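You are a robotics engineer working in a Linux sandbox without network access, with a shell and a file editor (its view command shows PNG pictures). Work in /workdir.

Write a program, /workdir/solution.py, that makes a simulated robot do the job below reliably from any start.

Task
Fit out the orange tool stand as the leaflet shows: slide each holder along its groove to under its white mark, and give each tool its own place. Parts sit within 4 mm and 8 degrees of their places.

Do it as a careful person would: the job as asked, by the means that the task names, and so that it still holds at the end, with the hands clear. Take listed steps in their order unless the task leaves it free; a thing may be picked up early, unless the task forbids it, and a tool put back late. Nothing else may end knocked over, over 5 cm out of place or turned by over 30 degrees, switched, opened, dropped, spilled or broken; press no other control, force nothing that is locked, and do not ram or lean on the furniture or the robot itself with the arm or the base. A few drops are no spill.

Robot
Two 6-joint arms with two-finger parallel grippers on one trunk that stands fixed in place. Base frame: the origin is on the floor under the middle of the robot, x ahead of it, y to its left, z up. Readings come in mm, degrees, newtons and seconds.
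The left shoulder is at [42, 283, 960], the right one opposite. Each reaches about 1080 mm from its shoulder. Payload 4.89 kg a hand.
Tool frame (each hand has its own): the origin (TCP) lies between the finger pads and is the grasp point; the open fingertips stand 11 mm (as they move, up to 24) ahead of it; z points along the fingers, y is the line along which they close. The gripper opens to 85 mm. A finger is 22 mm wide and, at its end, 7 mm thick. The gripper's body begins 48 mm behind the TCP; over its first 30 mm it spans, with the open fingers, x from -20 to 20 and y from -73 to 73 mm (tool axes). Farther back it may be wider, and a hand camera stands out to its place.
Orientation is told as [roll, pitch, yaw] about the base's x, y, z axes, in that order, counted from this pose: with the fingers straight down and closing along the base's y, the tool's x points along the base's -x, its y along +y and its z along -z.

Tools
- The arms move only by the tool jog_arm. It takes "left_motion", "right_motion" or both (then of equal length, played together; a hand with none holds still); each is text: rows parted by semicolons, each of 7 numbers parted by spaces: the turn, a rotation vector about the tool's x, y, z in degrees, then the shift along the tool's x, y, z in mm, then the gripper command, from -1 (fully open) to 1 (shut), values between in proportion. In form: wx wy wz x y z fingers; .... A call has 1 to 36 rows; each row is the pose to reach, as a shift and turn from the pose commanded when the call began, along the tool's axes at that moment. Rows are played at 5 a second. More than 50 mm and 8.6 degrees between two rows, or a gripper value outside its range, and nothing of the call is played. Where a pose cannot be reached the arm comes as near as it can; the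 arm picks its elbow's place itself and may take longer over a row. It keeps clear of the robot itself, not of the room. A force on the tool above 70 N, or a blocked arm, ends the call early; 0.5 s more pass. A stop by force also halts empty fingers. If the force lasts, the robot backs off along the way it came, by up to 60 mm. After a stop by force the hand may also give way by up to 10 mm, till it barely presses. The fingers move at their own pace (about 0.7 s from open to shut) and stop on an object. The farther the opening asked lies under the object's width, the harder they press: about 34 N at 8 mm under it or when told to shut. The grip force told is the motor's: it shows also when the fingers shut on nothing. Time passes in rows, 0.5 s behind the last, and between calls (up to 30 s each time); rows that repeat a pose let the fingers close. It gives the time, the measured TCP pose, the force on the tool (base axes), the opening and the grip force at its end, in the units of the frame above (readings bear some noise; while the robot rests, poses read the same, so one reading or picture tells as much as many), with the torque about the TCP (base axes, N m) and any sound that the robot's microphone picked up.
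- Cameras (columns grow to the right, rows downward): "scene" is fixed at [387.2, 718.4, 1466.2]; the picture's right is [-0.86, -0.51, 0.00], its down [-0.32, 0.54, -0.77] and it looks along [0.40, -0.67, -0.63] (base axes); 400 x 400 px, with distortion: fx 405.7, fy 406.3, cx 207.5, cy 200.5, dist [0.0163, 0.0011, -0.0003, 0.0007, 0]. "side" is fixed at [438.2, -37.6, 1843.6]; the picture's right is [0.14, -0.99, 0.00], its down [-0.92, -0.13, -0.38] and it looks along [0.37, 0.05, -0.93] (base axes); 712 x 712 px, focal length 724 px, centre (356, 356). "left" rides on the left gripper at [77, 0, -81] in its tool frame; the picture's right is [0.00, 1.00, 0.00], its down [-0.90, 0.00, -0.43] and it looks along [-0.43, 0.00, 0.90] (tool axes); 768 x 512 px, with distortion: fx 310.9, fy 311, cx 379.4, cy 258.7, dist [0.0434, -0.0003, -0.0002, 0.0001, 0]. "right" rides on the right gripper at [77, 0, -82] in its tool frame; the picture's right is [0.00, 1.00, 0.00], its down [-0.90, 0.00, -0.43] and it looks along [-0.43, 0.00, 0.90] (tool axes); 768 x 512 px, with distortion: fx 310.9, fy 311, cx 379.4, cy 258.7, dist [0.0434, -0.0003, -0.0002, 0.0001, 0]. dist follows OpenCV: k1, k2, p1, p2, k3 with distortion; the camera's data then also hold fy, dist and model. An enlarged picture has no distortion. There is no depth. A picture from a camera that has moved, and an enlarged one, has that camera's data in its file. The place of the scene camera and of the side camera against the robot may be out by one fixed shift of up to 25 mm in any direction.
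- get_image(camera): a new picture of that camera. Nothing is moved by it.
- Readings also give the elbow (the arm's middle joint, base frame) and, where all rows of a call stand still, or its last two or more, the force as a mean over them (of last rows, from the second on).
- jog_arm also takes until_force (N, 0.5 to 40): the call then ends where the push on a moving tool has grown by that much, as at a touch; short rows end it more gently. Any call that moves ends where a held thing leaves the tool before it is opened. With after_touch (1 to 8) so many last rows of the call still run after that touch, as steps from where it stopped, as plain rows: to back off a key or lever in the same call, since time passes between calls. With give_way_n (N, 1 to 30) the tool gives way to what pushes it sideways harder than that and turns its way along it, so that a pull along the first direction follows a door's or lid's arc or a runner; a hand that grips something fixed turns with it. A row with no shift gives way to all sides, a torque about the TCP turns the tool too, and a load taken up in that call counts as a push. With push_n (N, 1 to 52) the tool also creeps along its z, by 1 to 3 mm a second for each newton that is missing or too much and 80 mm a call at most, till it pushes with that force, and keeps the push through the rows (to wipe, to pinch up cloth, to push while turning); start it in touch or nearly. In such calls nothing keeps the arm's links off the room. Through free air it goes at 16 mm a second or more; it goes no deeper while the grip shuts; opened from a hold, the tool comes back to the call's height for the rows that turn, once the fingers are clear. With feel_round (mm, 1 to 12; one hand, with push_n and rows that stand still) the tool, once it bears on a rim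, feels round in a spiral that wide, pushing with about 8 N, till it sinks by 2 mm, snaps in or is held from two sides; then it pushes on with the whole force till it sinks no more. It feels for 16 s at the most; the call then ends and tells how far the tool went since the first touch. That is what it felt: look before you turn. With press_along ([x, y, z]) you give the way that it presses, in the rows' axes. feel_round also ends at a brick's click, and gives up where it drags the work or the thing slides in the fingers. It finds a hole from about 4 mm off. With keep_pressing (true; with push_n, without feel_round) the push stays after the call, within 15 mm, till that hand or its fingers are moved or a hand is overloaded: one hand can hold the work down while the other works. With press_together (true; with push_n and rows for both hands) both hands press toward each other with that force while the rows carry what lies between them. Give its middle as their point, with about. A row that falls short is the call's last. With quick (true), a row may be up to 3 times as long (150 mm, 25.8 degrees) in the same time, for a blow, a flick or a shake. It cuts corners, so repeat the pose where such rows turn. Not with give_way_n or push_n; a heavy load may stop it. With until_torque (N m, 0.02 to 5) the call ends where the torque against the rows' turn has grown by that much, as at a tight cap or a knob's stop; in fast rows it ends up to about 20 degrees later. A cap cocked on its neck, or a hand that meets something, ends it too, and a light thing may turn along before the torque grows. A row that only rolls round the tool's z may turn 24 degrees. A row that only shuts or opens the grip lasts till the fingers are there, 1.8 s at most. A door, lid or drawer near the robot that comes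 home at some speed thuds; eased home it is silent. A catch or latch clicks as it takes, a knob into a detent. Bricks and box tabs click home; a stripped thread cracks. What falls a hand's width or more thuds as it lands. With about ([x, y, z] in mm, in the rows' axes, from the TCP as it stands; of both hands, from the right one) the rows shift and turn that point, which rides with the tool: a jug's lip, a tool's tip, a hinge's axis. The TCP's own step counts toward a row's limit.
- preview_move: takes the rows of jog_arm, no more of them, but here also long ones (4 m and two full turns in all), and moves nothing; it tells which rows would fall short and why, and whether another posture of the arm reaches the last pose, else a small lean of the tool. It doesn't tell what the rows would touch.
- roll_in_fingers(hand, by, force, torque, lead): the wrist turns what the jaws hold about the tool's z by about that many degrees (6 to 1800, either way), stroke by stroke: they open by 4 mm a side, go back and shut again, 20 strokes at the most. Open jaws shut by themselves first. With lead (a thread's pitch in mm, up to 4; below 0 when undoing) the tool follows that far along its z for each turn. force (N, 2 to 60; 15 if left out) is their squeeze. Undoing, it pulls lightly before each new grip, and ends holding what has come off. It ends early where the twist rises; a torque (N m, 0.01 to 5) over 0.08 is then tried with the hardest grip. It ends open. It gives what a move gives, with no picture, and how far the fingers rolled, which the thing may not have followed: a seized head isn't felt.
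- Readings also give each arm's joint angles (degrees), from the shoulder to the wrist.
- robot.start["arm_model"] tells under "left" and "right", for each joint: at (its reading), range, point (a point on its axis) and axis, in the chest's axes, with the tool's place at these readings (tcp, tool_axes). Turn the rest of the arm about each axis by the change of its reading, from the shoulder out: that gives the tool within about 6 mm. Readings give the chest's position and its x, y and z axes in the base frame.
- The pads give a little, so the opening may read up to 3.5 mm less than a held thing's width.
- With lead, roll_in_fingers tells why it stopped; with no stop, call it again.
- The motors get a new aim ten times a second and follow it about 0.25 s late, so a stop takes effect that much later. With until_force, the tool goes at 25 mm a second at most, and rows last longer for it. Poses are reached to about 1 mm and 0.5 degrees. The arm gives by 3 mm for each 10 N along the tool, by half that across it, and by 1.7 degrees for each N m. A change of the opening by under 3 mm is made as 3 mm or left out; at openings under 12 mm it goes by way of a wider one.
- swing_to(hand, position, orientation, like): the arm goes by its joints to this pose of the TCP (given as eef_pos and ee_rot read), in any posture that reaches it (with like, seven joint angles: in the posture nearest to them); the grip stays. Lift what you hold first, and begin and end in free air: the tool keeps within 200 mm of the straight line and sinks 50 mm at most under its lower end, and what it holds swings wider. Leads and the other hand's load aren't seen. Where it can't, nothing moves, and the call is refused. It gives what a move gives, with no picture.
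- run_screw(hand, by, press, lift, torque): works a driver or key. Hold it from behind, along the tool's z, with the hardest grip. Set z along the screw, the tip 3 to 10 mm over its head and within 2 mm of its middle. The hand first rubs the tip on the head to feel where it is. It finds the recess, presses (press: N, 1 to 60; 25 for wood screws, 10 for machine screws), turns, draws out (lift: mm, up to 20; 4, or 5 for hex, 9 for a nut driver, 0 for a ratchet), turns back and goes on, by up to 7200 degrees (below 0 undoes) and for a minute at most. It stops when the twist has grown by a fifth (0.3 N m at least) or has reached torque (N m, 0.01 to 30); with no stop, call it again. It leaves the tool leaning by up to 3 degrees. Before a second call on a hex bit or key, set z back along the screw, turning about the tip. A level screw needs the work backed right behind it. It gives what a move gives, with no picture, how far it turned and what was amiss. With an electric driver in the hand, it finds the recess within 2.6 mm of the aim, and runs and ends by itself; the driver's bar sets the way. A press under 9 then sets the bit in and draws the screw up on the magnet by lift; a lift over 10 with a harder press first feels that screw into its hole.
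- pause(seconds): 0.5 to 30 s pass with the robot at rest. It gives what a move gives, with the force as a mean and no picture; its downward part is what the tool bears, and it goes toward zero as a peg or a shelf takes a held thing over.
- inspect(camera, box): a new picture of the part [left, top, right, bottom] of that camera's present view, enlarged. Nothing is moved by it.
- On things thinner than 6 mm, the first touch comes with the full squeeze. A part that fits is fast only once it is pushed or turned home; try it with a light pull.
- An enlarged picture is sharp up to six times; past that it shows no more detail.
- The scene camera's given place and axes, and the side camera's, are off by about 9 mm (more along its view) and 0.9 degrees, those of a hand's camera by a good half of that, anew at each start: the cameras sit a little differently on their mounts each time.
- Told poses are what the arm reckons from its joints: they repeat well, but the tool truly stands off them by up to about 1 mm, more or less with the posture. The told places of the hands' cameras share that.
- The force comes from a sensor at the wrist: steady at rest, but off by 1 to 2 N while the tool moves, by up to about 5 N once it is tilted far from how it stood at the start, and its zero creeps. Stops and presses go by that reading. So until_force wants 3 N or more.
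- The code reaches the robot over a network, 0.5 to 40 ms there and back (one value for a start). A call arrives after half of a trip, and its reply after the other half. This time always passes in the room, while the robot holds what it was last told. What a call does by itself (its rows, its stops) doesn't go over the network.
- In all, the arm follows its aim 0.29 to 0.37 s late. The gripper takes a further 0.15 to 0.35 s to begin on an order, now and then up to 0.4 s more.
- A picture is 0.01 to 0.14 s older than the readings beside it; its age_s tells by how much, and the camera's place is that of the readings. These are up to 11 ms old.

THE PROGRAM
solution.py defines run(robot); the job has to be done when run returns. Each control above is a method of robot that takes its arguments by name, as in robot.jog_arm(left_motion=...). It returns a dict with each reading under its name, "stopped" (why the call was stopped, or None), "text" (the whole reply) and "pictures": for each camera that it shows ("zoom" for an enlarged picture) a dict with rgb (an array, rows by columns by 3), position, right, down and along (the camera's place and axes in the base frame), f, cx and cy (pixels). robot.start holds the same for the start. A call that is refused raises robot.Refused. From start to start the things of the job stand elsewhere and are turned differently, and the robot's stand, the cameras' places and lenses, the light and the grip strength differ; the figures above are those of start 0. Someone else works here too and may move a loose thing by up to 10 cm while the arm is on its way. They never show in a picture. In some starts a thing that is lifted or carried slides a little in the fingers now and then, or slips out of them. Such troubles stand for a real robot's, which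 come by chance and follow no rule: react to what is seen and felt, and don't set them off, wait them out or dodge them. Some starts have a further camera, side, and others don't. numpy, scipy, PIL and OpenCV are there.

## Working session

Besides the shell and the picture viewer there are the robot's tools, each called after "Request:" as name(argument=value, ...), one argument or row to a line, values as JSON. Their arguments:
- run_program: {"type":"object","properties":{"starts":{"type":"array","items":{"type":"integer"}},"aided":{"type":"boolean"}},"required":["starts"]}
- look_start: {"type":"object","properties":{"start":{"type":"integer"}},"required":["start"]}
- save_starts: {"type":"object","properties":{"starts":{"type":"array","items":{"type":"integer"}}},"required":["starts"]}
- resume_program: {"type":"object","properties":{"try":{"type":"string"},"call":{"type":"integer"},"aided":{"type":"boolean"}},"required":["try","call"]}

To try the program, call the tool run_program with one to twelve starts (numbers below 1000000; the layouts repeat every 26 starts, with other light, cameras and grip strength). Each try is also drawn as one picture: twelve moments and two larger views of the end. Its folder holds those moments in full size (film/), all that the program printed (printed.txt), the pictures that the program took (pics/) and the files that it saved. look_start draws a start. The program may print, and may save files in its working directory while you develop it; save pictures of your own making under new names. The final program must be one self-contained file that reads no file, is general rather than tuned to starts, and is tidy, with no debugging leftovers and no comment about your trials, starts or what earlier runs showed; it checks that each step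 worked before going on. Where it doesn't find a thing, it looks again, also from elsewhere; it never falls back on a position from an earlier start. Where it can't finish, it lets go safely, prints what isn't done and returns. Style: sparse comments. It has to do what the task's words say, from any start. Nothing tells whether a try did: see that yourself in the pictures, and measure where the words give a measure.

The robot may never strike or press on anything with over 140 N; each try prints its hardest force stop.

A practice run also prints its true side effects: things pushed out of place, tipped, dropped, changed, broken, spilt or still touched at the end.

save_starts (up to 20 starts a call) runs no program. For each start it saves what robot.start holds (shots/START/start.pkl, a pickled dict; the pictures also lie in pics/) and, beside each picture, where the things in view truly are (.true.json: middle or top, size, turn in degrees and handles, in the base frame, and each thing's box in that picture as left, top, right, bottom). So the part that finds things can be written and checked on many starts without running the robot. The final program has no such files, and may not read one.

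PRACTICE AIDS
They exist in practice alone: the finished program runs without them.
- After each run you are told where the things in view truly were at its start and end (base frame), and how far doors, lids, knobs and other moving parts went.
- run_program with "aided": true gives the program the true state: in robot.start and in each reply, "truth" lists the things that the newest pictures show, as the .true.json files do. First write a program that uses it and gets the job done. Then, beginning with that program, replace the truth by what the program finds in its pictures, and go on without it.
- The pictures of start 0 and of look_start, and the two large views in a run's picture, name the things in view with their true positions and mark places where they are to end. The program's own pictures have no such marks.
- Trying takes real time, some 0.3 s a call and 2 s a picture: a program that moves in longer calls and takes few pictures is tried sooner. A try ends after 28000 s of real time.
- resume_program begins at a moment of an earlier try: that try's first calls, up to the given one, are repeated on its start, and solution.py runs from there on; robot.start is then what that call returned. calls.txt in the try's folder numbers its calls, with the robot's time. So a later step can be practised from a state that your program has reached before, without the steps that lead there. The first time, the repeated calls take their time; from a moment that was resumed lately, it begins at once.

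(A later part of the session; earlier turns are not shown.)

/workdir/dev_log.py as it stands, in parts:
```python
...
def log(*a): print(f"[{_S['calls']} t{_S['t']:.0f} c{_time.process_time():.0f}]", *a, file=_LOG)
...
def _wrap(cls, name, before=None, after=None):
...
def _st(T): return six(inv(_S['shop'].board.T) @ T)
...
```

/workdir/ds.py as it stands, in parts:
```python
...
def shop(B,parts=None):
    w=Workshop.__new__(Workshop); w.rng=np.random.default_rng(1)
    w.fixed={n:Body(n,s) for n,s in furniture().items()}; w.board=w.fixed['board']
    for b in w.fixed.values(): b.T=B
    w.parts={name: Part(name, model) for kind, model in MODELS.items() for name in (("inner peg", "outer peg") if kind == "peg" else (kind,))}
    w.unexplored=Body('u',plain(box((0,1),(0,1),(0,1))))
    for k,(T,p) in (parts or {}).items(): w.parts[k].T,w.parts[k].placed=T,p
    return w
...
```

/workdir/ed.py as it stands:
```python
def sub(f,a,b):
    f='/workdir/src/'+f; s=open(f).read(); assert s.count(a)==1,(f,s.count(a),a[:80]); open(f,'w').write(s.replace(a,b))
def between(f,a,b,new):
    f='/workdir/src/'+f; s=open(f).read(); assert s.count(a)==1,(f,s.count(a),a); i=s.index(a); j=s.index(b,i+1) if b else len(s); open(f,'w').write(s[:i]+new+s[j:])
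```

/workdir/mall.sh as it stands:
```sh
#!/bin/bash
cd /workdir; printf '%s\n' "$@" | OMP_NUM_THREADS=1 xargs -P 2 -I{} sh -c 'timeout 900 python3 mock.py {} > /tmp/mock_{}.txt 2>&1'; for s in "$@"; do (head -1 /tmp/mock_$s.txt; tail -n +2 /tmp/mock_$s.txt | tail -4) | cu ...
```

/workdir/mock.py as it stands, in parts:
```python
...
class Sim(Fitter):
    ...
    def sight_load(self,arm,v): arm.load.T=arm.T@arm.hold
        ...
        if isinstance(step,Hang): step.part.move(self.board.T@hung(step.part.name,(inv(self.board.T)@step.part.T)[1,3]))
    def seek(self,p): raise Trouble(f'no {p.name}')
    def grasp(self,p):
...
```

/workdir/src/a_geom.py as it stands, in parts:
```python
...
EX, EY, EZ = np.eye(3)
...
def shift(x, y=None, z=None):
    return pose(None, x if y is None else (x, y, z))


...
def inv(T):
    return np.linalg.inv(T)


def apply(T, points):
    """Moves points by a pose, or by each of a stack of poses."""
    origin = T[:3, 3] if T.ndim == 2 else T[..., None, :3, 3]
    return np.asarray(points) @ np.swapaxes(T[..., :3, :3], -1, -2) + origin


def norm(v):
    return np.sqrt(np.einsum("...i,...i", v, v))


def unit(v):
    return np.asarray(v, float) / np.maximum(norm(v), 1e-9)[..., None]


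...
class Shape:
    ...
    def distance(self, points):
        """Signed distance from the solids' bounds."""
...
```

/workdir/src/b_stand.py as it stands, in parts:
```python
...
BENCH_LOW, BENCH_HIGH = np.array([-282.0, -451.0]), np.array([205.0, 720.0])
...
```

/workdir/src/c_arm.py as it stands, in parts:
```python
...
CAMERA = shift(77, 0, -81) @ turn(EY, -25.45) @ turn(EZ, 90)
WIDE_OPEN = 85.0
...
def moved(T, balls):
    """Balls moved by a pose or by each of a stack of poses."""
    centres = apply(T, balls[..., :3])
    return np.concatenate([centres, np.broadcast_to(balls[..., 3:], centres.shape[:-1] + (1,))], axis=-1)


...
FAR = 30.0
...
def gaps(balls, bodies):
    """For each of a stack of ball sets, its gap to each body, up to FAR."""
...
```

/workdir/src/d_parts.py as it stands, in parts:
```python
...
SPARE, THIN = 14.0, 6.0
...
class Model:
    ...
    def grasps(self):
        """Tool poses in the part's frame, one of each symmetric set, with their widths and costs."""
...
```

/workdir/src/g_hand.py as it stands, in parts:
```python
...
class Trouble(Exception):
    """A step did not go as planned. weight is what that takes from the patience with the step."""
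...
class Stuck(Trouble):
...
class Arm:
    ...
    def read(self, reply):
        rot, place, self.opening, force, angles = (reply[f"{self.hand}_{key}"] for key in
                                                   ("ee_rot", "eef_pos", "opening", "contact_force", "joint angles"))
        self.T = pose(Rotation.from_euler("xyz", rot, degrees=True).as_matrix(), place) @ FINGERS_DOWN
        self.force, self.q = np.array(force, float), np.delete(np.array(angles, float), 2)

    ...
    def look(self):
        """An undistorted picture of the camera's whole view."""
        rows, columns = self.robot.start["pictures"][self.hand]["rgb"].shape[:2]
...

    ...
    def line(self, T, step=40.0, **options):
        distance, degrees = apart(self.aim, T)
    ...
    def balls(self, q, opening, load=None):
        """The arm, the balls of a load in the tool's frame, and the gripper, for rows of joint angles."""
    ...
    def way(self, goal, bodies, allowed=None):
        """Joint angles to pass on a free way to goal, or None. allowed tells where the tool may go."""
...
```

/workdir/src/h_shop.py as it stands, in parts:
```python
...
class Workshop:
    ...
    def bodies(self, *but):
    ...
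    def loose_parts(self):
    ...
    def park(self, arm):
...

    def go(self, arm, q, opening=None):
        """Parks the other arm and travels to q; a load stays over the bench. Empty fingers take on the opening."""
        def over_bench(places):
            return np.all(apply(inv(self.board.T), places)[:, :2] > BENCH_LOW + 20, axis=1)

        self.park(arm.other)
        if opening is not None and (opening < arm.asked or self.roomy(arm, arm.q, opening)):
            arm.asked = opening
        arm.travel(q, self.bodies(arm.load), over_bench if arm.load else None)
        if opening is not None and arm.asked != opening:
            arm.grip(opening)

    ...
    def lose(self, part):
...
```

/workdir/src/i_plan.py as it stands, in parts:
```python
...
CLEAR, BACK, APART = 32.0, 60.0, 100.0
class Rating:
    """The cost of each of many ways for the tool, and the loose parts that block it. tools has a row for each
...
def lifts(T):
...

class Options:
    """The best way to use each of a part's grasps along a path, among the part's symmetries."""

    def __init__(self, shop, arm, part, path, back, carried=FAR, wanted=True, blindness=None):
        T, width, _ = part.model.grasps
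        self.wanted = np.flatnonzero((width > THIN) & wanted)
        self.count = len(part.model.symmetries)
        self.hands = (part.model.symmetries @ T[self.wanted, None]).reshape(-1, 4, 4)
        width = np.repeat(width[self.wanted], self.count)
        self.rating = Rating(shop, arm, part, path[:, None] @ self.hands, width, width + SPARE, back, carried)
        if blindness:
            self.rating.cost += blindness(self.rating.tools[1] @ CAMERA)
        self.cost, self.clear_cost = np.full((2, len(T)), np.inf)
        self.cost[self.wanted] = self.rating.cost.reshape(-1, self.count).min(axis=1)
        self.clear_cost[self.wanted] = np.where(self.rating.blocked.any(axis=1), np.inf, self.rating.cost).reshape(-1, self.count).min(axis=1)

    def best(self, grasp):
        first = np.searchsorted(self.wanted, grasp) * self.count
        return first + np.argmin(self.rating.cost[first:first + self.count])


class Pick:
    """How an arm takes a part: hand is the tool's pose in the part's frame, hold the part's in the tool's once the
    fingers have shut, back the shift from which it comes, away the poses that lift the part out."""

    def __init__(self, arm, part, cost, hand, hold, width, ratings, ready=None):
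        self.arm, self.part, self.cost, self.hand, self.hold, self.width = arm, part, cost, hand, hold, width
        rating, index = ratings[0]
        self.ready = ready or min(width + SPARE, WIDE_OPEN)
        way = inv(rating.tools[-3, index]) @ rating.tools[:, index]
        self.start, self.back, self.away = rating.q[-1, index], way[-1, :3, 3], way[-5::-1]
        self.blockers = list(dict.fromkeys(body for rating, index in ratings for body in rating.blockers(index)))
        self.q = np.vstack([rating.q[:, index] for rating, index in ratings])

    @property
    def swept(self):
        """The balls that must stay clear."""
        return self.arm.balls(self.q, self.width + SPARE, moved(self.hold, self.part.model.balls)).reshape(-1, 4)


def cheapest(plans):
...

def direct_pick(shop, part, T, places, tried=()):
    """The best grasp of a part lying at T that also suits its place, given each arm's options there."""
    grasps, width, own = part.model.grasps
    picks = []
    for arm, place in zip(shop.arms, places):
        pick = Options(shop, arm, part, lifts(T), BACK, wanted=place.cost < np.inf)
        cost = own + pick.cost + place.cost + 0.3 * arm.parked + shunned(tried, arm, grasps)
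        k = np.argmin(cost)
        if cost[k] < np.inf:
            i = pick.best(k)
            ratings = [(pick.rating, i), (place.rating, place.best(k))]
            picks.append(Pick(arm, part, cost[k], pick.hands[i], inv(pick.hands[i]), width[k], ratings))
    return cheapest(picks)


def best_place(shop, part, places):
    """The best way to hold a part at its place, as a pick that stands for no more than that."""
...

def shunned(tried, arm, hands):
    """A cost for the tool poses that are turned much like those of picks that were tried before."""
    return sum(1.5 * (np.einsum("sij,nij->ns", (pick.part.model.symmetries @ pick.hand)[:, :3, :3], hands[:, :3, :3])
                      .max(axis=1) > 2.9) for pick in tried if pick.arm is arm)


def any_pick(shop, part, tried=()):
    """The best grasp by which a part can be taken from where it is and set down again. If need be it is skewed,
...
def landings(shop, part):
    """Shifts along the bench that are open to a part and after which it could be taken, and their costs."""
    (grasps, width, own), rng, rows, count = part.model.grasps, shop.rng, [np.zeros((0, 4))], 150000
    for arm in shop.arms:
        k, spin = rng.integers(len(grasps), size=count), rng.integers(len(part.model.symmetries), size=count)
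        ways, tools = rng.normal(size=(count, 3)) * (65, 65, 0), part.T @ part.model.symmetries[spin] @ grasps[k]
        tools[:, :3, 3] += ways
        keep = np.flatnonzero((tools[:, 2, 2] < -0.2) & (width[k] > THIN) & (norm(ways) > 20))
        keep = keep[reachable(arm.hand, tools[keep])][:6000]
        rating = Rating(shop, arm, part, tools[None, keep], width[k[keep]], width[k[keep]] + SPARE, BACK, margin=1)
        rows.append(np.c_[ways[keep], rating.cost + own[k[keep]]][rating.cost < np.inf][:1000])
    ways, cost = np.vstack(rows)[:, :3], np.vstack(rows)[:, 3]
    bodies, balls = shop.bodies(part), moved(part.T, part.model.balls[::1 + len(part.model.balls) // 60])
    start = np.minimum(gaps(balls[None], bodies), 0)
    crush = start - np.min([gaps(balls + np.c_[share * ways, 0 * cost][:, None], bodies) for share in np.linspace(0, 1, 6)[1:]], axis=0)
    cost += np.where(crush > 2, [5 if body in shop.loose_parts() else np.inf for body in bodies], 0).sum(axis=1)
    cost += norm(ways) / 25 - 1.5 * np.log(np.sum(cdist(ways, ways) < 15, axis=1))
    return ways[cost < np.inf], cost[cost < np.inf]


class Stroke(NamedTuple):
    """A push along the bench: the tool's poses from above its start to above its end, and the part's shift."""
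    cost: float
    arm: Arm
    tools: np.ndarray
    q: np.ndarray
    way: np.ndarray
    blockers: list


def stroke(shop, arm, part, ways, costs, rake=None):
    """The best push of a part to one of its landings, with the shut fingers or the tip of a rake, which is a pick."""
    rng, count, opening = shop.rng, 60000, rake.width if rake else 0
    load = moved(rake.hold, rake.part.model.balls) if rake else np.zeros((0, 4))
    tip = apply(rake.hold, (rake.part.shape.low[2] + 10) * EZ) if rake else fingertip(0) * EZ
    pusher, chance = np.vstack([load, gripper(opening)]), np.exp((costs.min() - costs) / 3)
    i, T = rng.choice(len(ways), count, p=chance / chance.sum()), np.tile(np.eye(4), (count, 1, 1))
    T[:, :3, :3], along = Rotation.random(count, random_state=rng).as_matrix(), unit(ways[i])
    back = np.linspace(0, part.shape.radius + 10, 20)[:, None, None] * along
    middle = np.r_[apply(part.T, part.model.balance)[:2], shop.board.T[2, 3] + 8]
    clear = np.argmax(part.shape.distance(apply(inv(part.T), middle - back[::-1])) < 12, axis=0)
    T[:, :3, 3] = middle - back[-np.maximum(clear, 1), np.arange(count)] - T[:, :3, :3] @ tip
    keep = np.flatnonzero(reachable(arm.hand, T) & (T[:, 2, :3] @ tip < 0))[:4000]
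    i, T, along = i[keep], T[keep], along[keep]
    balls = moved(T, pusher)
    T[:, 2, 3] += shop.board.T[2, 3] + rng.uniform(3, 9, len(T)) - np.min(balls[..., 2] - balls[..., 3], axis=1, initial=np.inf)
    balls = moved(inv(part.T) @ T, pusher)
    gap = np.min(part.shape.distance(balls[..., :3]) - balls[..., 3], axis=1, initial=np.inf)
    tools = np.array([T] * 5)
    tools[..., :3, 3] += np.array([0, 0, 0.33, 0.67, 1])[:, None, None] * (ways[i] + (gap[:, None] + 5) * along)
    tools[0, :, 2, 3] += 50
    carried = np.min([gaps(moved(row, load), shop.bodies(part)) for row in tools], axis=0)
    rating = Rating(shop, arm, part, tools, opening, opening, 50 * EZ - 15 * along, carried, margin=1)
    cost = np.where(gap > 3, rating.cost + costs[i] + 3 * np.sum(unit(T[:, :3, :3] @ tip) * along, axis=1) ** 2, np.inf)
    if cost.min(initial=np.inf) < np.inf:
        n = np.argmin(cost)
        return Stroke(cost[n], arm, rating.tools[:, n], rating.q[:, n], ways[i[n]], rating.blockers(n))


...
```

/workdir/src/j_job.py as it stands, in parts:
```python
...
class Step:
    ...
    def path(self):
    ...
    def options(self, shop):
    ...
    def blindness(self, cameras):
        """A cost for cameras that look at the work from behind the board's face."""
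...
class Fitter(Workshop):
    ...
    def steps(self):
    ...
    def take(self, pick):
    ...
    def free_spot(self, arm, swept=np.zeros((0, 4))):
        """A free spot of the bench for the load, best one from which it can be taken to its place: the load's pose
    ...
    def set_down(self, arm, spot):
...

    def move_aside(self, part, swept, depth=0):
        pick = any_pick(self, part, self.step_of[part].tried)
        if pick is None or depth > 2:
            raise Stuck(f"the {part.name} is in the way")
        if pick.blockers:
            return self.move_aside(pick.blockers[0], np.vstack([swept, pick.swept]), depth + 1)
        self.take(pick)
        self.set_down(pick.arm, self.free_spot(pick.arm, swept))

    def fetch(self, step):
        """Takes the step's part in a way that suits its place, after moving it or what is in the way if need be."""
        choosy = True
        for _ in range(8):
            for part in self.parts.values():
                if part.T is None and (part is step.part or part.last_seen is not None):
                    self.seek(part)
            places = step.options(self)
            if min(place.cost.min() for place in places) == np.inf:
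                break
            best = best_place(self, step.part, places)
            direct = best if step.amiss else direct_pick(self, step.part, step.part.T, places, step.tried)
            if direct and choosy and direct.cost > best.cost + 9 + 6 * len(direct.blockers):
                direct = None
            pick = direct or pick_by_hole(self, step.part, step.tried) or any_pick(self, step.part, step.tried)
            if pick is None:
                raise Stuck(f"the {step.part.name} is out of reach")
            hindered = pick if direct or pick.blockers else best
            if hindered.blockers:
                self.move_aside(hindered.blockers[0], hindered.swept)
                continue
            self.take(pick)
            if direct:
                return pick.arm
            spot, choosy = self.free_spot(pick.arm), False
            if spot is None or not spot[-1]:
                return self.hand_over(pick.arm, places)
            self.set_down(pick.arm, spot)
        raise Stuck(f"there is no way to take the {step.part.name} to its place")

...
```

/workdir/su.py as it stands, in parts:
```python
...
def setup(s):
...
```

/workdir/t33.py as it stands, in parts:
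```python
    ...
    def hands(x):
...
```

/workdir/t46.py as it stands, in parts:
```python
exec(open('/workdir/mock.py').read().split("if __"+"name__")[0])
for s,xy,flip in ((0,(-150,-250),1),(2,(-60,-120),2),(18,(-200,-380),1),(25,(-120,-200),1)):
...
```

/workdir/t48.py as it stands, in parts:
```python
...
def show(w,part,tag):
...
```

```bash
cd /workdir; cat > /tmp/e.py <<'EOF'
from ed import *
sub('i_plan.py','''(width[k] > THIN) & (norm(ways) > 20))''','''(width[k] > THIN) & (norm(ways) > 20) & shop.over_bench(part.middle + ways, 45))''')
sub('i_plan.py','''    cost += norm(ways) / 25 - 1.5 * np.log(np.sum(cdist(ways, ways) < 15, axis=1))''','''    cost += norm(ways) / 15 + 8 / np.sum(cdist(ways, ways) < 15, axis=1)''')
between('i_plan.py','''    balls = moved(inv(part.T) @ T, pusher)''','''    tools = np.array([T] * 5)''','''    balls, ahead = moved(inv(part.T) @ T, pusher), (along @ part.T[:3, :3])[:, None]

    def gap_after(length):
        return np.min(part.shape.distance(balls[..., :3] + length[:, None, None] * ahead) - balls[..., 3], axis=1, initial=np.inf)

    gap = gap_after(np.zeros(len(T)))
    keep = np.flatnonzero((gap > 4) & (gap_after(gap + 8) < -3))
    i, T, along, gap = i[keep], T[keep], along[keep], gap[keep]
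''')
sub('i_plan.py','''    cost = np.where(gap > 3, rating.cost + costs[i] + 3 * np.sum(unit(T[:, :3, :3] @ tip) * along, axis=1) ** 2, np.inf)
''','''    cost = rating.cost + costs[i] + (apply(T, [tip])[:, 0, 2] - shop.board.T[2, 3]) / 3
    if rake:
        cost += 10 * np.sum(T[:, :3, :3] @ rake.hold[:3, 2] * along, axis=1) ** 2
''')
sub('i_plan.py','''(T[:, 2, :3] @ tip < 0))''','''(T[:, 2, :3] @ unit(tip) < -0.25))''')
between('h_shop.py','''    def go(self, arm, q, opening=None):''','''        self.park(arm.other)''','''    def over_bench(self, places, margin=20):
        return np.all(apply(inv(self.board.T), places)[:, :2] > BENCH_LOW + margin, axis=1)

    def go(self, arm, q, opening=None):
        """Parks the other arm and travels to q; a load stays over the bench. Empty fingers take on the opening."""
''')
sub('h_shop.py','''over_bench if arm.load else None''','''self.over_bench if arm.load else None''')
EOF
PYTHONPATH=. python3 /tmp/e.py; python3 t48.py; cat > t49.py <<'EOF'
exec(open('/workdir/t48.py').read().split("if __"+"name__")[0])
for s,name,upto in (15,'gold centre',3),(24,'walnut rack',2):
    w=setup(s); part=w.parts[name]
    for st in w.steps[:upto]: st.part.T,st.part.placed=st.goal,True
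    ways,costs=show(w,part,s)
    file=w.parts['blue tool']; G,W,own=file.model.grasps
    reach=apply(inv(G),[file.shape.low*EZ])[:,0]
    for arm in w.arms:
        o=Options(w,arm,file,lifts(file.T),BACK); c=o.cost+own-reach[:,2]/6
        for k in np.argsort(c)[:4]:
            i=o.best(k); p=Pick(arm,file,c[k],o.hands[i],inv(o.hands[i]),W[k],[(o.rating,i)]); t=time.time(); r=stroke(w,arm,part,ways,costs,p)
            print('   ',arm.hand,reach[k].round(),c[k].round(1),[b.name for b in p.blockers],f'{time.time()-t:.1f}s',r and (r.cost.round(1),(r.way@w.B[:3,:3]).round(),(inv(w.B)@r.tools[1]@p.hold)[:3,2].round(2),[b.name for b in r.blockers]))
EOF
python3 t49.py
```

```text
037_start14 black centre [-77. 312.  11.] 184 4.3s (array([-42.,  93.,  -0.]), np.float64(12.5))
   left 1.2s (np.float64(31.2), array([  1., -53.,   0.]), array([ 0.85, -0.09, -0.53]), ['beech rack'])
   right 0.9s None
037_start14 green tool [-21. 223.  16.] 2 5.4s (array([-119., -172.,    0.]), np.float64(37.9))
   left 0.9s None
   right 0.7s None
  pick (np.float64(25.39945897287004), np.float64(4.0), []) 18.09831190109253
034_start23 silver centre [-184.  168.   12.] 503 3.4s (array([-17.,  28.,   0.]), np.float64(5.0))
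   left 1.2s (np.float64(18.5), array([13., 31.,  0.]), array([ 0.14,  0.51, -0.85]), ['green tool'])
   right 1.6s (np.float64(18.0), array([18., 32., -0.]), array([ 0.01,  0.35, -0.94]), ['green tool'])
15 gold centre [-78. 344.  37.] 673 2.7s (array([-50., -52.,   0.]), np.float64(6.9))
   left 0.6s None
   right 1.1s None
    left [ 95.  -0. 119.] -17.5 [] 0.9s (np.float64(17.5), array([ -3., -84.,   0.]), array([-0.58, -0.29,  0.76]), [])
    left [-95.  -0. 119.] -17.5 [] 0.8s (np.float64(16.5), array([ -3., -84.,   0.]), array([-0.52, -0.31,  0.8 ]), [])
    left [ 86.  -0. 109.] -15.9 [] 0.8s (np.float64(21.5), array([  -1., -110.,    0.]), array([-0.74, -0.63,  0.24]), [])
    left [-86.  -0. 109.] -15.8 [] 0.8s (np.float64(18.8), array([  1., -50.,   0.]), array([-0.74, -0.62,  0.27]), [])
    right [105.   0.  84.] -9.4 [] 1.8s None
    right [-105.   -0.   84.] -9.4 [] 1.8s None
    right [-105.   -0.   81.] -9.1 [] 1.8s None
    right [105.   0.  81.] -9.1 [] 1.9s None
24 walnut rack [ 68. 276.  26.] 21 4.8s (array([-13.,  40.,   0.]), np.float64(9.6))
   left 0.5s None
   right 1.4s None
    left [-95.  -0. 119.] -17.5 [] 0.6s None
    left [-86.  -0. 109.] -15.8 [] 0.5s None
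    left [-107.   -0.  130.] -14.0 [] 0.5s None
    left [ 95.  -0. 119.] -14.0 [] 0.5s None
    right [ 95.  -0. 119.] -17.5 [] 1.9s (np.float64(16.9), array([-13.,  40.,   0.]), array([ 0.24, -0.07,  0.97]), [])
    right [-95.  -0. 119.] -17.5 [] 2.1s (np.float64(20.1), array([-35.,  39.,   0.]), array([-0.09, -0.92,  0.37]), [])
    right [ 86.  -0. 109.] -15.9 [] 2.0s (np.float64(19.7), array([-15.,  52.,   0.]), array([0.31, 0.15, 0.94]), [])
    right [-86.  -0. 109.] -15.8 [] 2.3s (np.float64(17.6), array([-13.,  40.,   0.]), array([0.21, 0.14, 0.97]), [])
```

```bash
cd /workdir; cat > /tmp/e.py <<'EOF'
from ed import *
between('i_plan.py','class Options:','class Pick:','''class Options:
    """The best way to use each of a part's grasps along a path, among the part's symmetries."""

    def __init__(self, shop, arm, part, path, back, carried=FAR, wanted=True, blindness=None):
        T, width, _ = part.model.grasps
        self.arm, self.part, self.wanted = arm, part, np.flatnonzero((width > THIN) & wanted)
        self.count = len(part.model.symmetries)
        self.hands = (part.model.symmetries @ T[self.wanted, None]).reshape(-1, 4, 4)
        width = np.repeat(width[self.wanted], self.count)
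        self.rating = Rating(shop, arm, part, path[:, None] @ self.hands, width, width + SPARE, back, carried)
        if blindness:
            self.rating.cost += blindness(self.rating.tools[1] @ CAMERA)
        clear = np.where(self.rating.blocked.any(axis=1), np.inf, self.rating.cost)
        self.cost, self.clear_cost = np.full((2, len(T)), np.inf)
        self.cost[self.wanted], self.clear_cost[self.wanted] = (cost.reshape(-1, self.count).min(axis=1) for cost in (self.rating.cost, clear))

    def best(self, grasp):
        first = np.searchsorted(self.wanted, grasp) * self.count
        return first + np.argmin(self.rating.cost[first:first + self.count])

    def pick(self, extra=0, *onward):
        """The cheapest pick, or None, given further costs of the grasps and the options where the part is to go."""
        _, width, own = self.part.model.grasps
        cost = own + extra + sum(options.cost for options in (self, *onward))
        k = np.argmin(cost)
        if cost[k] < np.inf:
            hand, ratings = self.hands[self.best(k)], [(options.rating, options.best(k)) for options in (self, *onward)]
            return Pick(self.arm, self.part, cost[k], hand, inv(hand), width[k], ratings)


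''')
between('i_plan.py','def direct_pick(','def shunned(','''def direct_pick(shop, part, T, places, tried=()):
    """The best grasp of a part lying at T that also suits its place, given each arm's options there."""
    return cheapest(Options(shop, arm, part, lifts(T), BACK, wanted=place.cost < np.inf)
                    .pick(0.3 * arm.parked + shunned(tried, arm, part.model.grasps[0]), place) for arm, place in zip(shop.arms, places))


''')
sub('j_job.py','''            if min(place.cost.min() for place in places) == np.inf:
                break
            best = best_place(self, step.part, places)
''','''            best = cheapest(place.pick() for place in places)
            if best is None:
                break
''')
sub('i_plan.py','''    way: np.ndarray
    blockers: list
''','''    way: np.ndarray
    rake: Pick
    blockers: list


def rakes(shop, part):
    """For each arm the pick by which the longest tool on the bench stands out the farthest from the fingers."""
    tools = [other for other in shop.loose_parts() if "tool" in other.name and other is not part]
    for tool in sorted(tools, key=lambda tool: tool.shape.low[2])[:1]:
        reach = apply(inv(tool.model.grasps[0]), [tool.shape.low[2] * EZ])[:, 0, 2]
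        yield from filter(None, (Options(shop, arm, tool, lifts(tool.T), BACK).pick(-reach / 6) for arm in shop.arms))
''')
sub('i_plan.py','''ways[i[n]], rating.blockers(n))''','''ways[i[n]], rake, (rake.blockers if rake else []) + rating.blockers(n))''')
sub('i_plan.py','''    carried = np.min([gaps(moved(row, load), shop.bodies(part)) for row in tools], axis=0)
''','''    carried = np.min([gaps(moved(row, load), shop.bodies(part)) for row in tools], axis=0)
''')
sub('i_plan.py','''[5 if body in shop.loose_parts() else np.inf''','''[8 if body in shop.loose_parts() else np.inf''')
between('j_job.py','''    def move_aside(''','''    def fetch(''','''    def move_aside(self, part, swept, depth=0):
        pick = any_pick(self, part, self.step_of[part].tried)
        if pick is None or (pick.blockers and depth > 1):
            return self.nudge(part, depth + 1)
        if pick.blockers:
            return self.move_aside(pick.blockers[0], np.vstack([swept, pick.swept]), depth + 1)
        self.take(pick)
        self.set_down(pick.arm, self.free_spot(pick.arm, swept))

    def nudge(self, part, depth=0):
        """Pushes a part that cannot be taken to where it can, with the fingers or else with a long tool."""
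        ways, costs = landings(self, part)
        plan = len(ways) and (cheapest(stroke(self, arm, part, ways, costs) for arm in self.arms)
                              or cheapest(stroke(self, rake.arm, part, ways, costs, rake) for rake in rakes(self, part)))
        if not plan:
            raise Stuck(f"the {part.name} is out of reach")
        arm, rake = plan.arm, plan.rake
        blockers = [other for other in plan.blockers if not rake or other is not rake.part]
        if blockers and depth < 2:
            return self.move_aside(blockers[0], arm.balls(plan.q, WIDE_OPEN).reshape(-1, 4), depth + 1)
        if rake:
            self.take(rake)
            self.sight_load(arm, arm.look())
        self.go(arm, plan.q[0], None if rake else 0)
        if rake:
            self.sight_load(arm, arm.look())
        start, end, away = plan.tools[[1, 4, -1]] @ (rake.hold @ inv(arm.hold) if rake else np.eye(4))
        if not arm.line(start, 4, until_force=3):
            arm.line(shift(0, 0, 3) @ arm.aim)
        arm.line(shift(end[:3, 3] - start[:3, 3]) @ arm.aim, 3, until_force=7)
        arm.line(shift(-6 * unit(plan.way)) @ arm.aim)
        arm.line(shift(away[:3, 3] - end[:3, 3]) @ arm.aim, 15)
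        part.T = shift(plan.way) @ part.T
        if rake:
            self.set_down(arm, self.free_spot(arm))
        self.lose(part)

''')
sub('j_job.py','''            if pick is None:
                raise Stuck(f"the {step.part.name} is out of reach")
            hindered''','''            if pick is None:
                self.nudge(step.part)
                continue
            hindered''')
EOF
PYTHONPATH=. python3 /tmp/e.py; python3 - <<'EOF'
s=open('/workdir/mock.py').read()
s=s.replace("    def seek(self,p): raise Trouble(f'no {p.name}')","""    def lose(self,p): self.out.append(f'~{p.name.split()[0]}{apply(inv(self.B),p.middle)[:2].astype(int)}')
    def seek(self,p): raise Trouble(f'no {p.name}')""")
open('/workdir/mock.py','w').write(s)
EOF
cat >> dev_log.py <<'EOF'
_wrap(Fitter, 'nudge', lambda w, p, *a: log(' nudge', p.name, _st(p.T)))
_wrap(None, 'stroke', None, lambda k, r, w, arm, *a: log('  stroke', arm.hand, r and (round(r.cost, 1), r.way @ w.board.T[:3, :3], _st(r.tools[1]), r.rake and r.rake.part.name, [b.name for b in r.blockers])))
EOF
./mall.sh 15 24 1 5
```

```text
15 124s sim639 calls299 pocket:l6 cork:l2 silver:l1 >[-182 -155] walnut:l2 H:r40 H:l16 f push red:l2 >[-191 -402] blue:l-18 >[-121  301] ~gold[-81 266] gold:l3 black:l10 silver:r6 beech:r5 H:l17 f red:l2 green:l6 >[-174 -377] green:l3 blue:l9 inner:l4 outer:l4 tape:l2 disc:l2 push  LEFT []
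24 129s sim598 calls279 pocket:r5 cork:r4 blue:r-18 >[ 160 -331] ~walnut[ 63 313] walnut:r7 H:l39 H:r16 f gold:r19 >[-223  120] gold:r2 black:r5 silver:r4 beech:r1 H:l33 H:r12 red:r2 green:r4 blue:r4 inner:r5 outer:r4 tape:r2 disc:r2 push  LEFT []
1 57s sim446 calls223 cork:r1 >[  28 -394] pocket:r3 cork:r2 walnut:l3 push gold:l2 black:l5 ?silver centre is out of reach? ?silver centre is out of reach? beech:l2 H:r32 H:l12 blue:l3 green:l4 red:l4 inner:r5 outer:r5 tape:r2 disc:r4 push ?e is no way to take the silver centr? ?e is no way to take the silver centr? !! there is no way to take the silver centre to its place.  LEFT ['silver centre']
5 92s sim496 calls241 pocket:r1 >[-214 -380] pocket:r5 cork:r2 walnut:l3 >[-189 -309] walnut:l2 push gold:r3 >[-178  -99] gold:r2 black:l5 ?silver centre is out of reach? ?silver centre is out of reach? beech:l2 push blue:l2 green:l4 red:l3 inner:r6 outer:r5 tape:r4 disc:r3 push ?e is no way to take the silver centr? ?e is no way to take the silver centr? !! there is no way to take the silver centre to its place.  LEFT ['silver centre']
```

```bash
cd /workdir && ls && wc -l src/*.py && cat build.py
```

```text
ba.py
build.py
dev.py
dev_fault.py
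dev_ins.py
dev_log.py
dev_resume.py
dev_short.py
dev_survey.py
dev_x.py
ds.py
ed.py
lg.sh
lib.py
lk.sh
mall.sh
meas.py
mock.py
mont.py
ov.sh
pics
runs
shots
solution.py
src
src_bak_013
src_bak_015
src_bak_015ok
src_bak_019
src_bak_024
src_bak_025
src_bak_032
src_bak_036
start0
su.py
t1.py
t10.py
t11.py
t12.py
t13.py
t14.py
t15.py
t16.py
t17.py
t18.py
t19.py
t2.py
t20.py
t21.py
t22.py
t23.py
t24.py
t25.py
t26.py
t27.py
t28.py
t29.py
t3.py
t30.py
t31.py
t32.py
t33.py
t34.py
t35.py
t36.py
t37.py
t4.py
t40.py
t41.py
t42.py
t43.py
t44.py
t45.py
t46.py
t47.py
t48.py
t49.py
t5.py
t6.py
t7.py
t8.py
t9.py
tr.py
v.py
   224 src/a_geom.py
    46 src/b_stand.py
   145 src/c_arm.py
   230 src/d_parts.py
   208 src/e_vision.py
   157 src/f_search.py
   211 src/g_hand.py
   309 src/h_shop.py
   295 src/i_plan.py
   569 src/j_job.py
  2394 total
import glob,sys
src=''.join(open(f).read() for f in sorted(glob.glob('/workdir/src/[a-k]_*.py')))
for extra in sys.argv[1:]: src+='\n\n'+open(extra).read()
open('/workdir/solution.py','w').write(src)
print(len(src.splitlines()),'lines')
```

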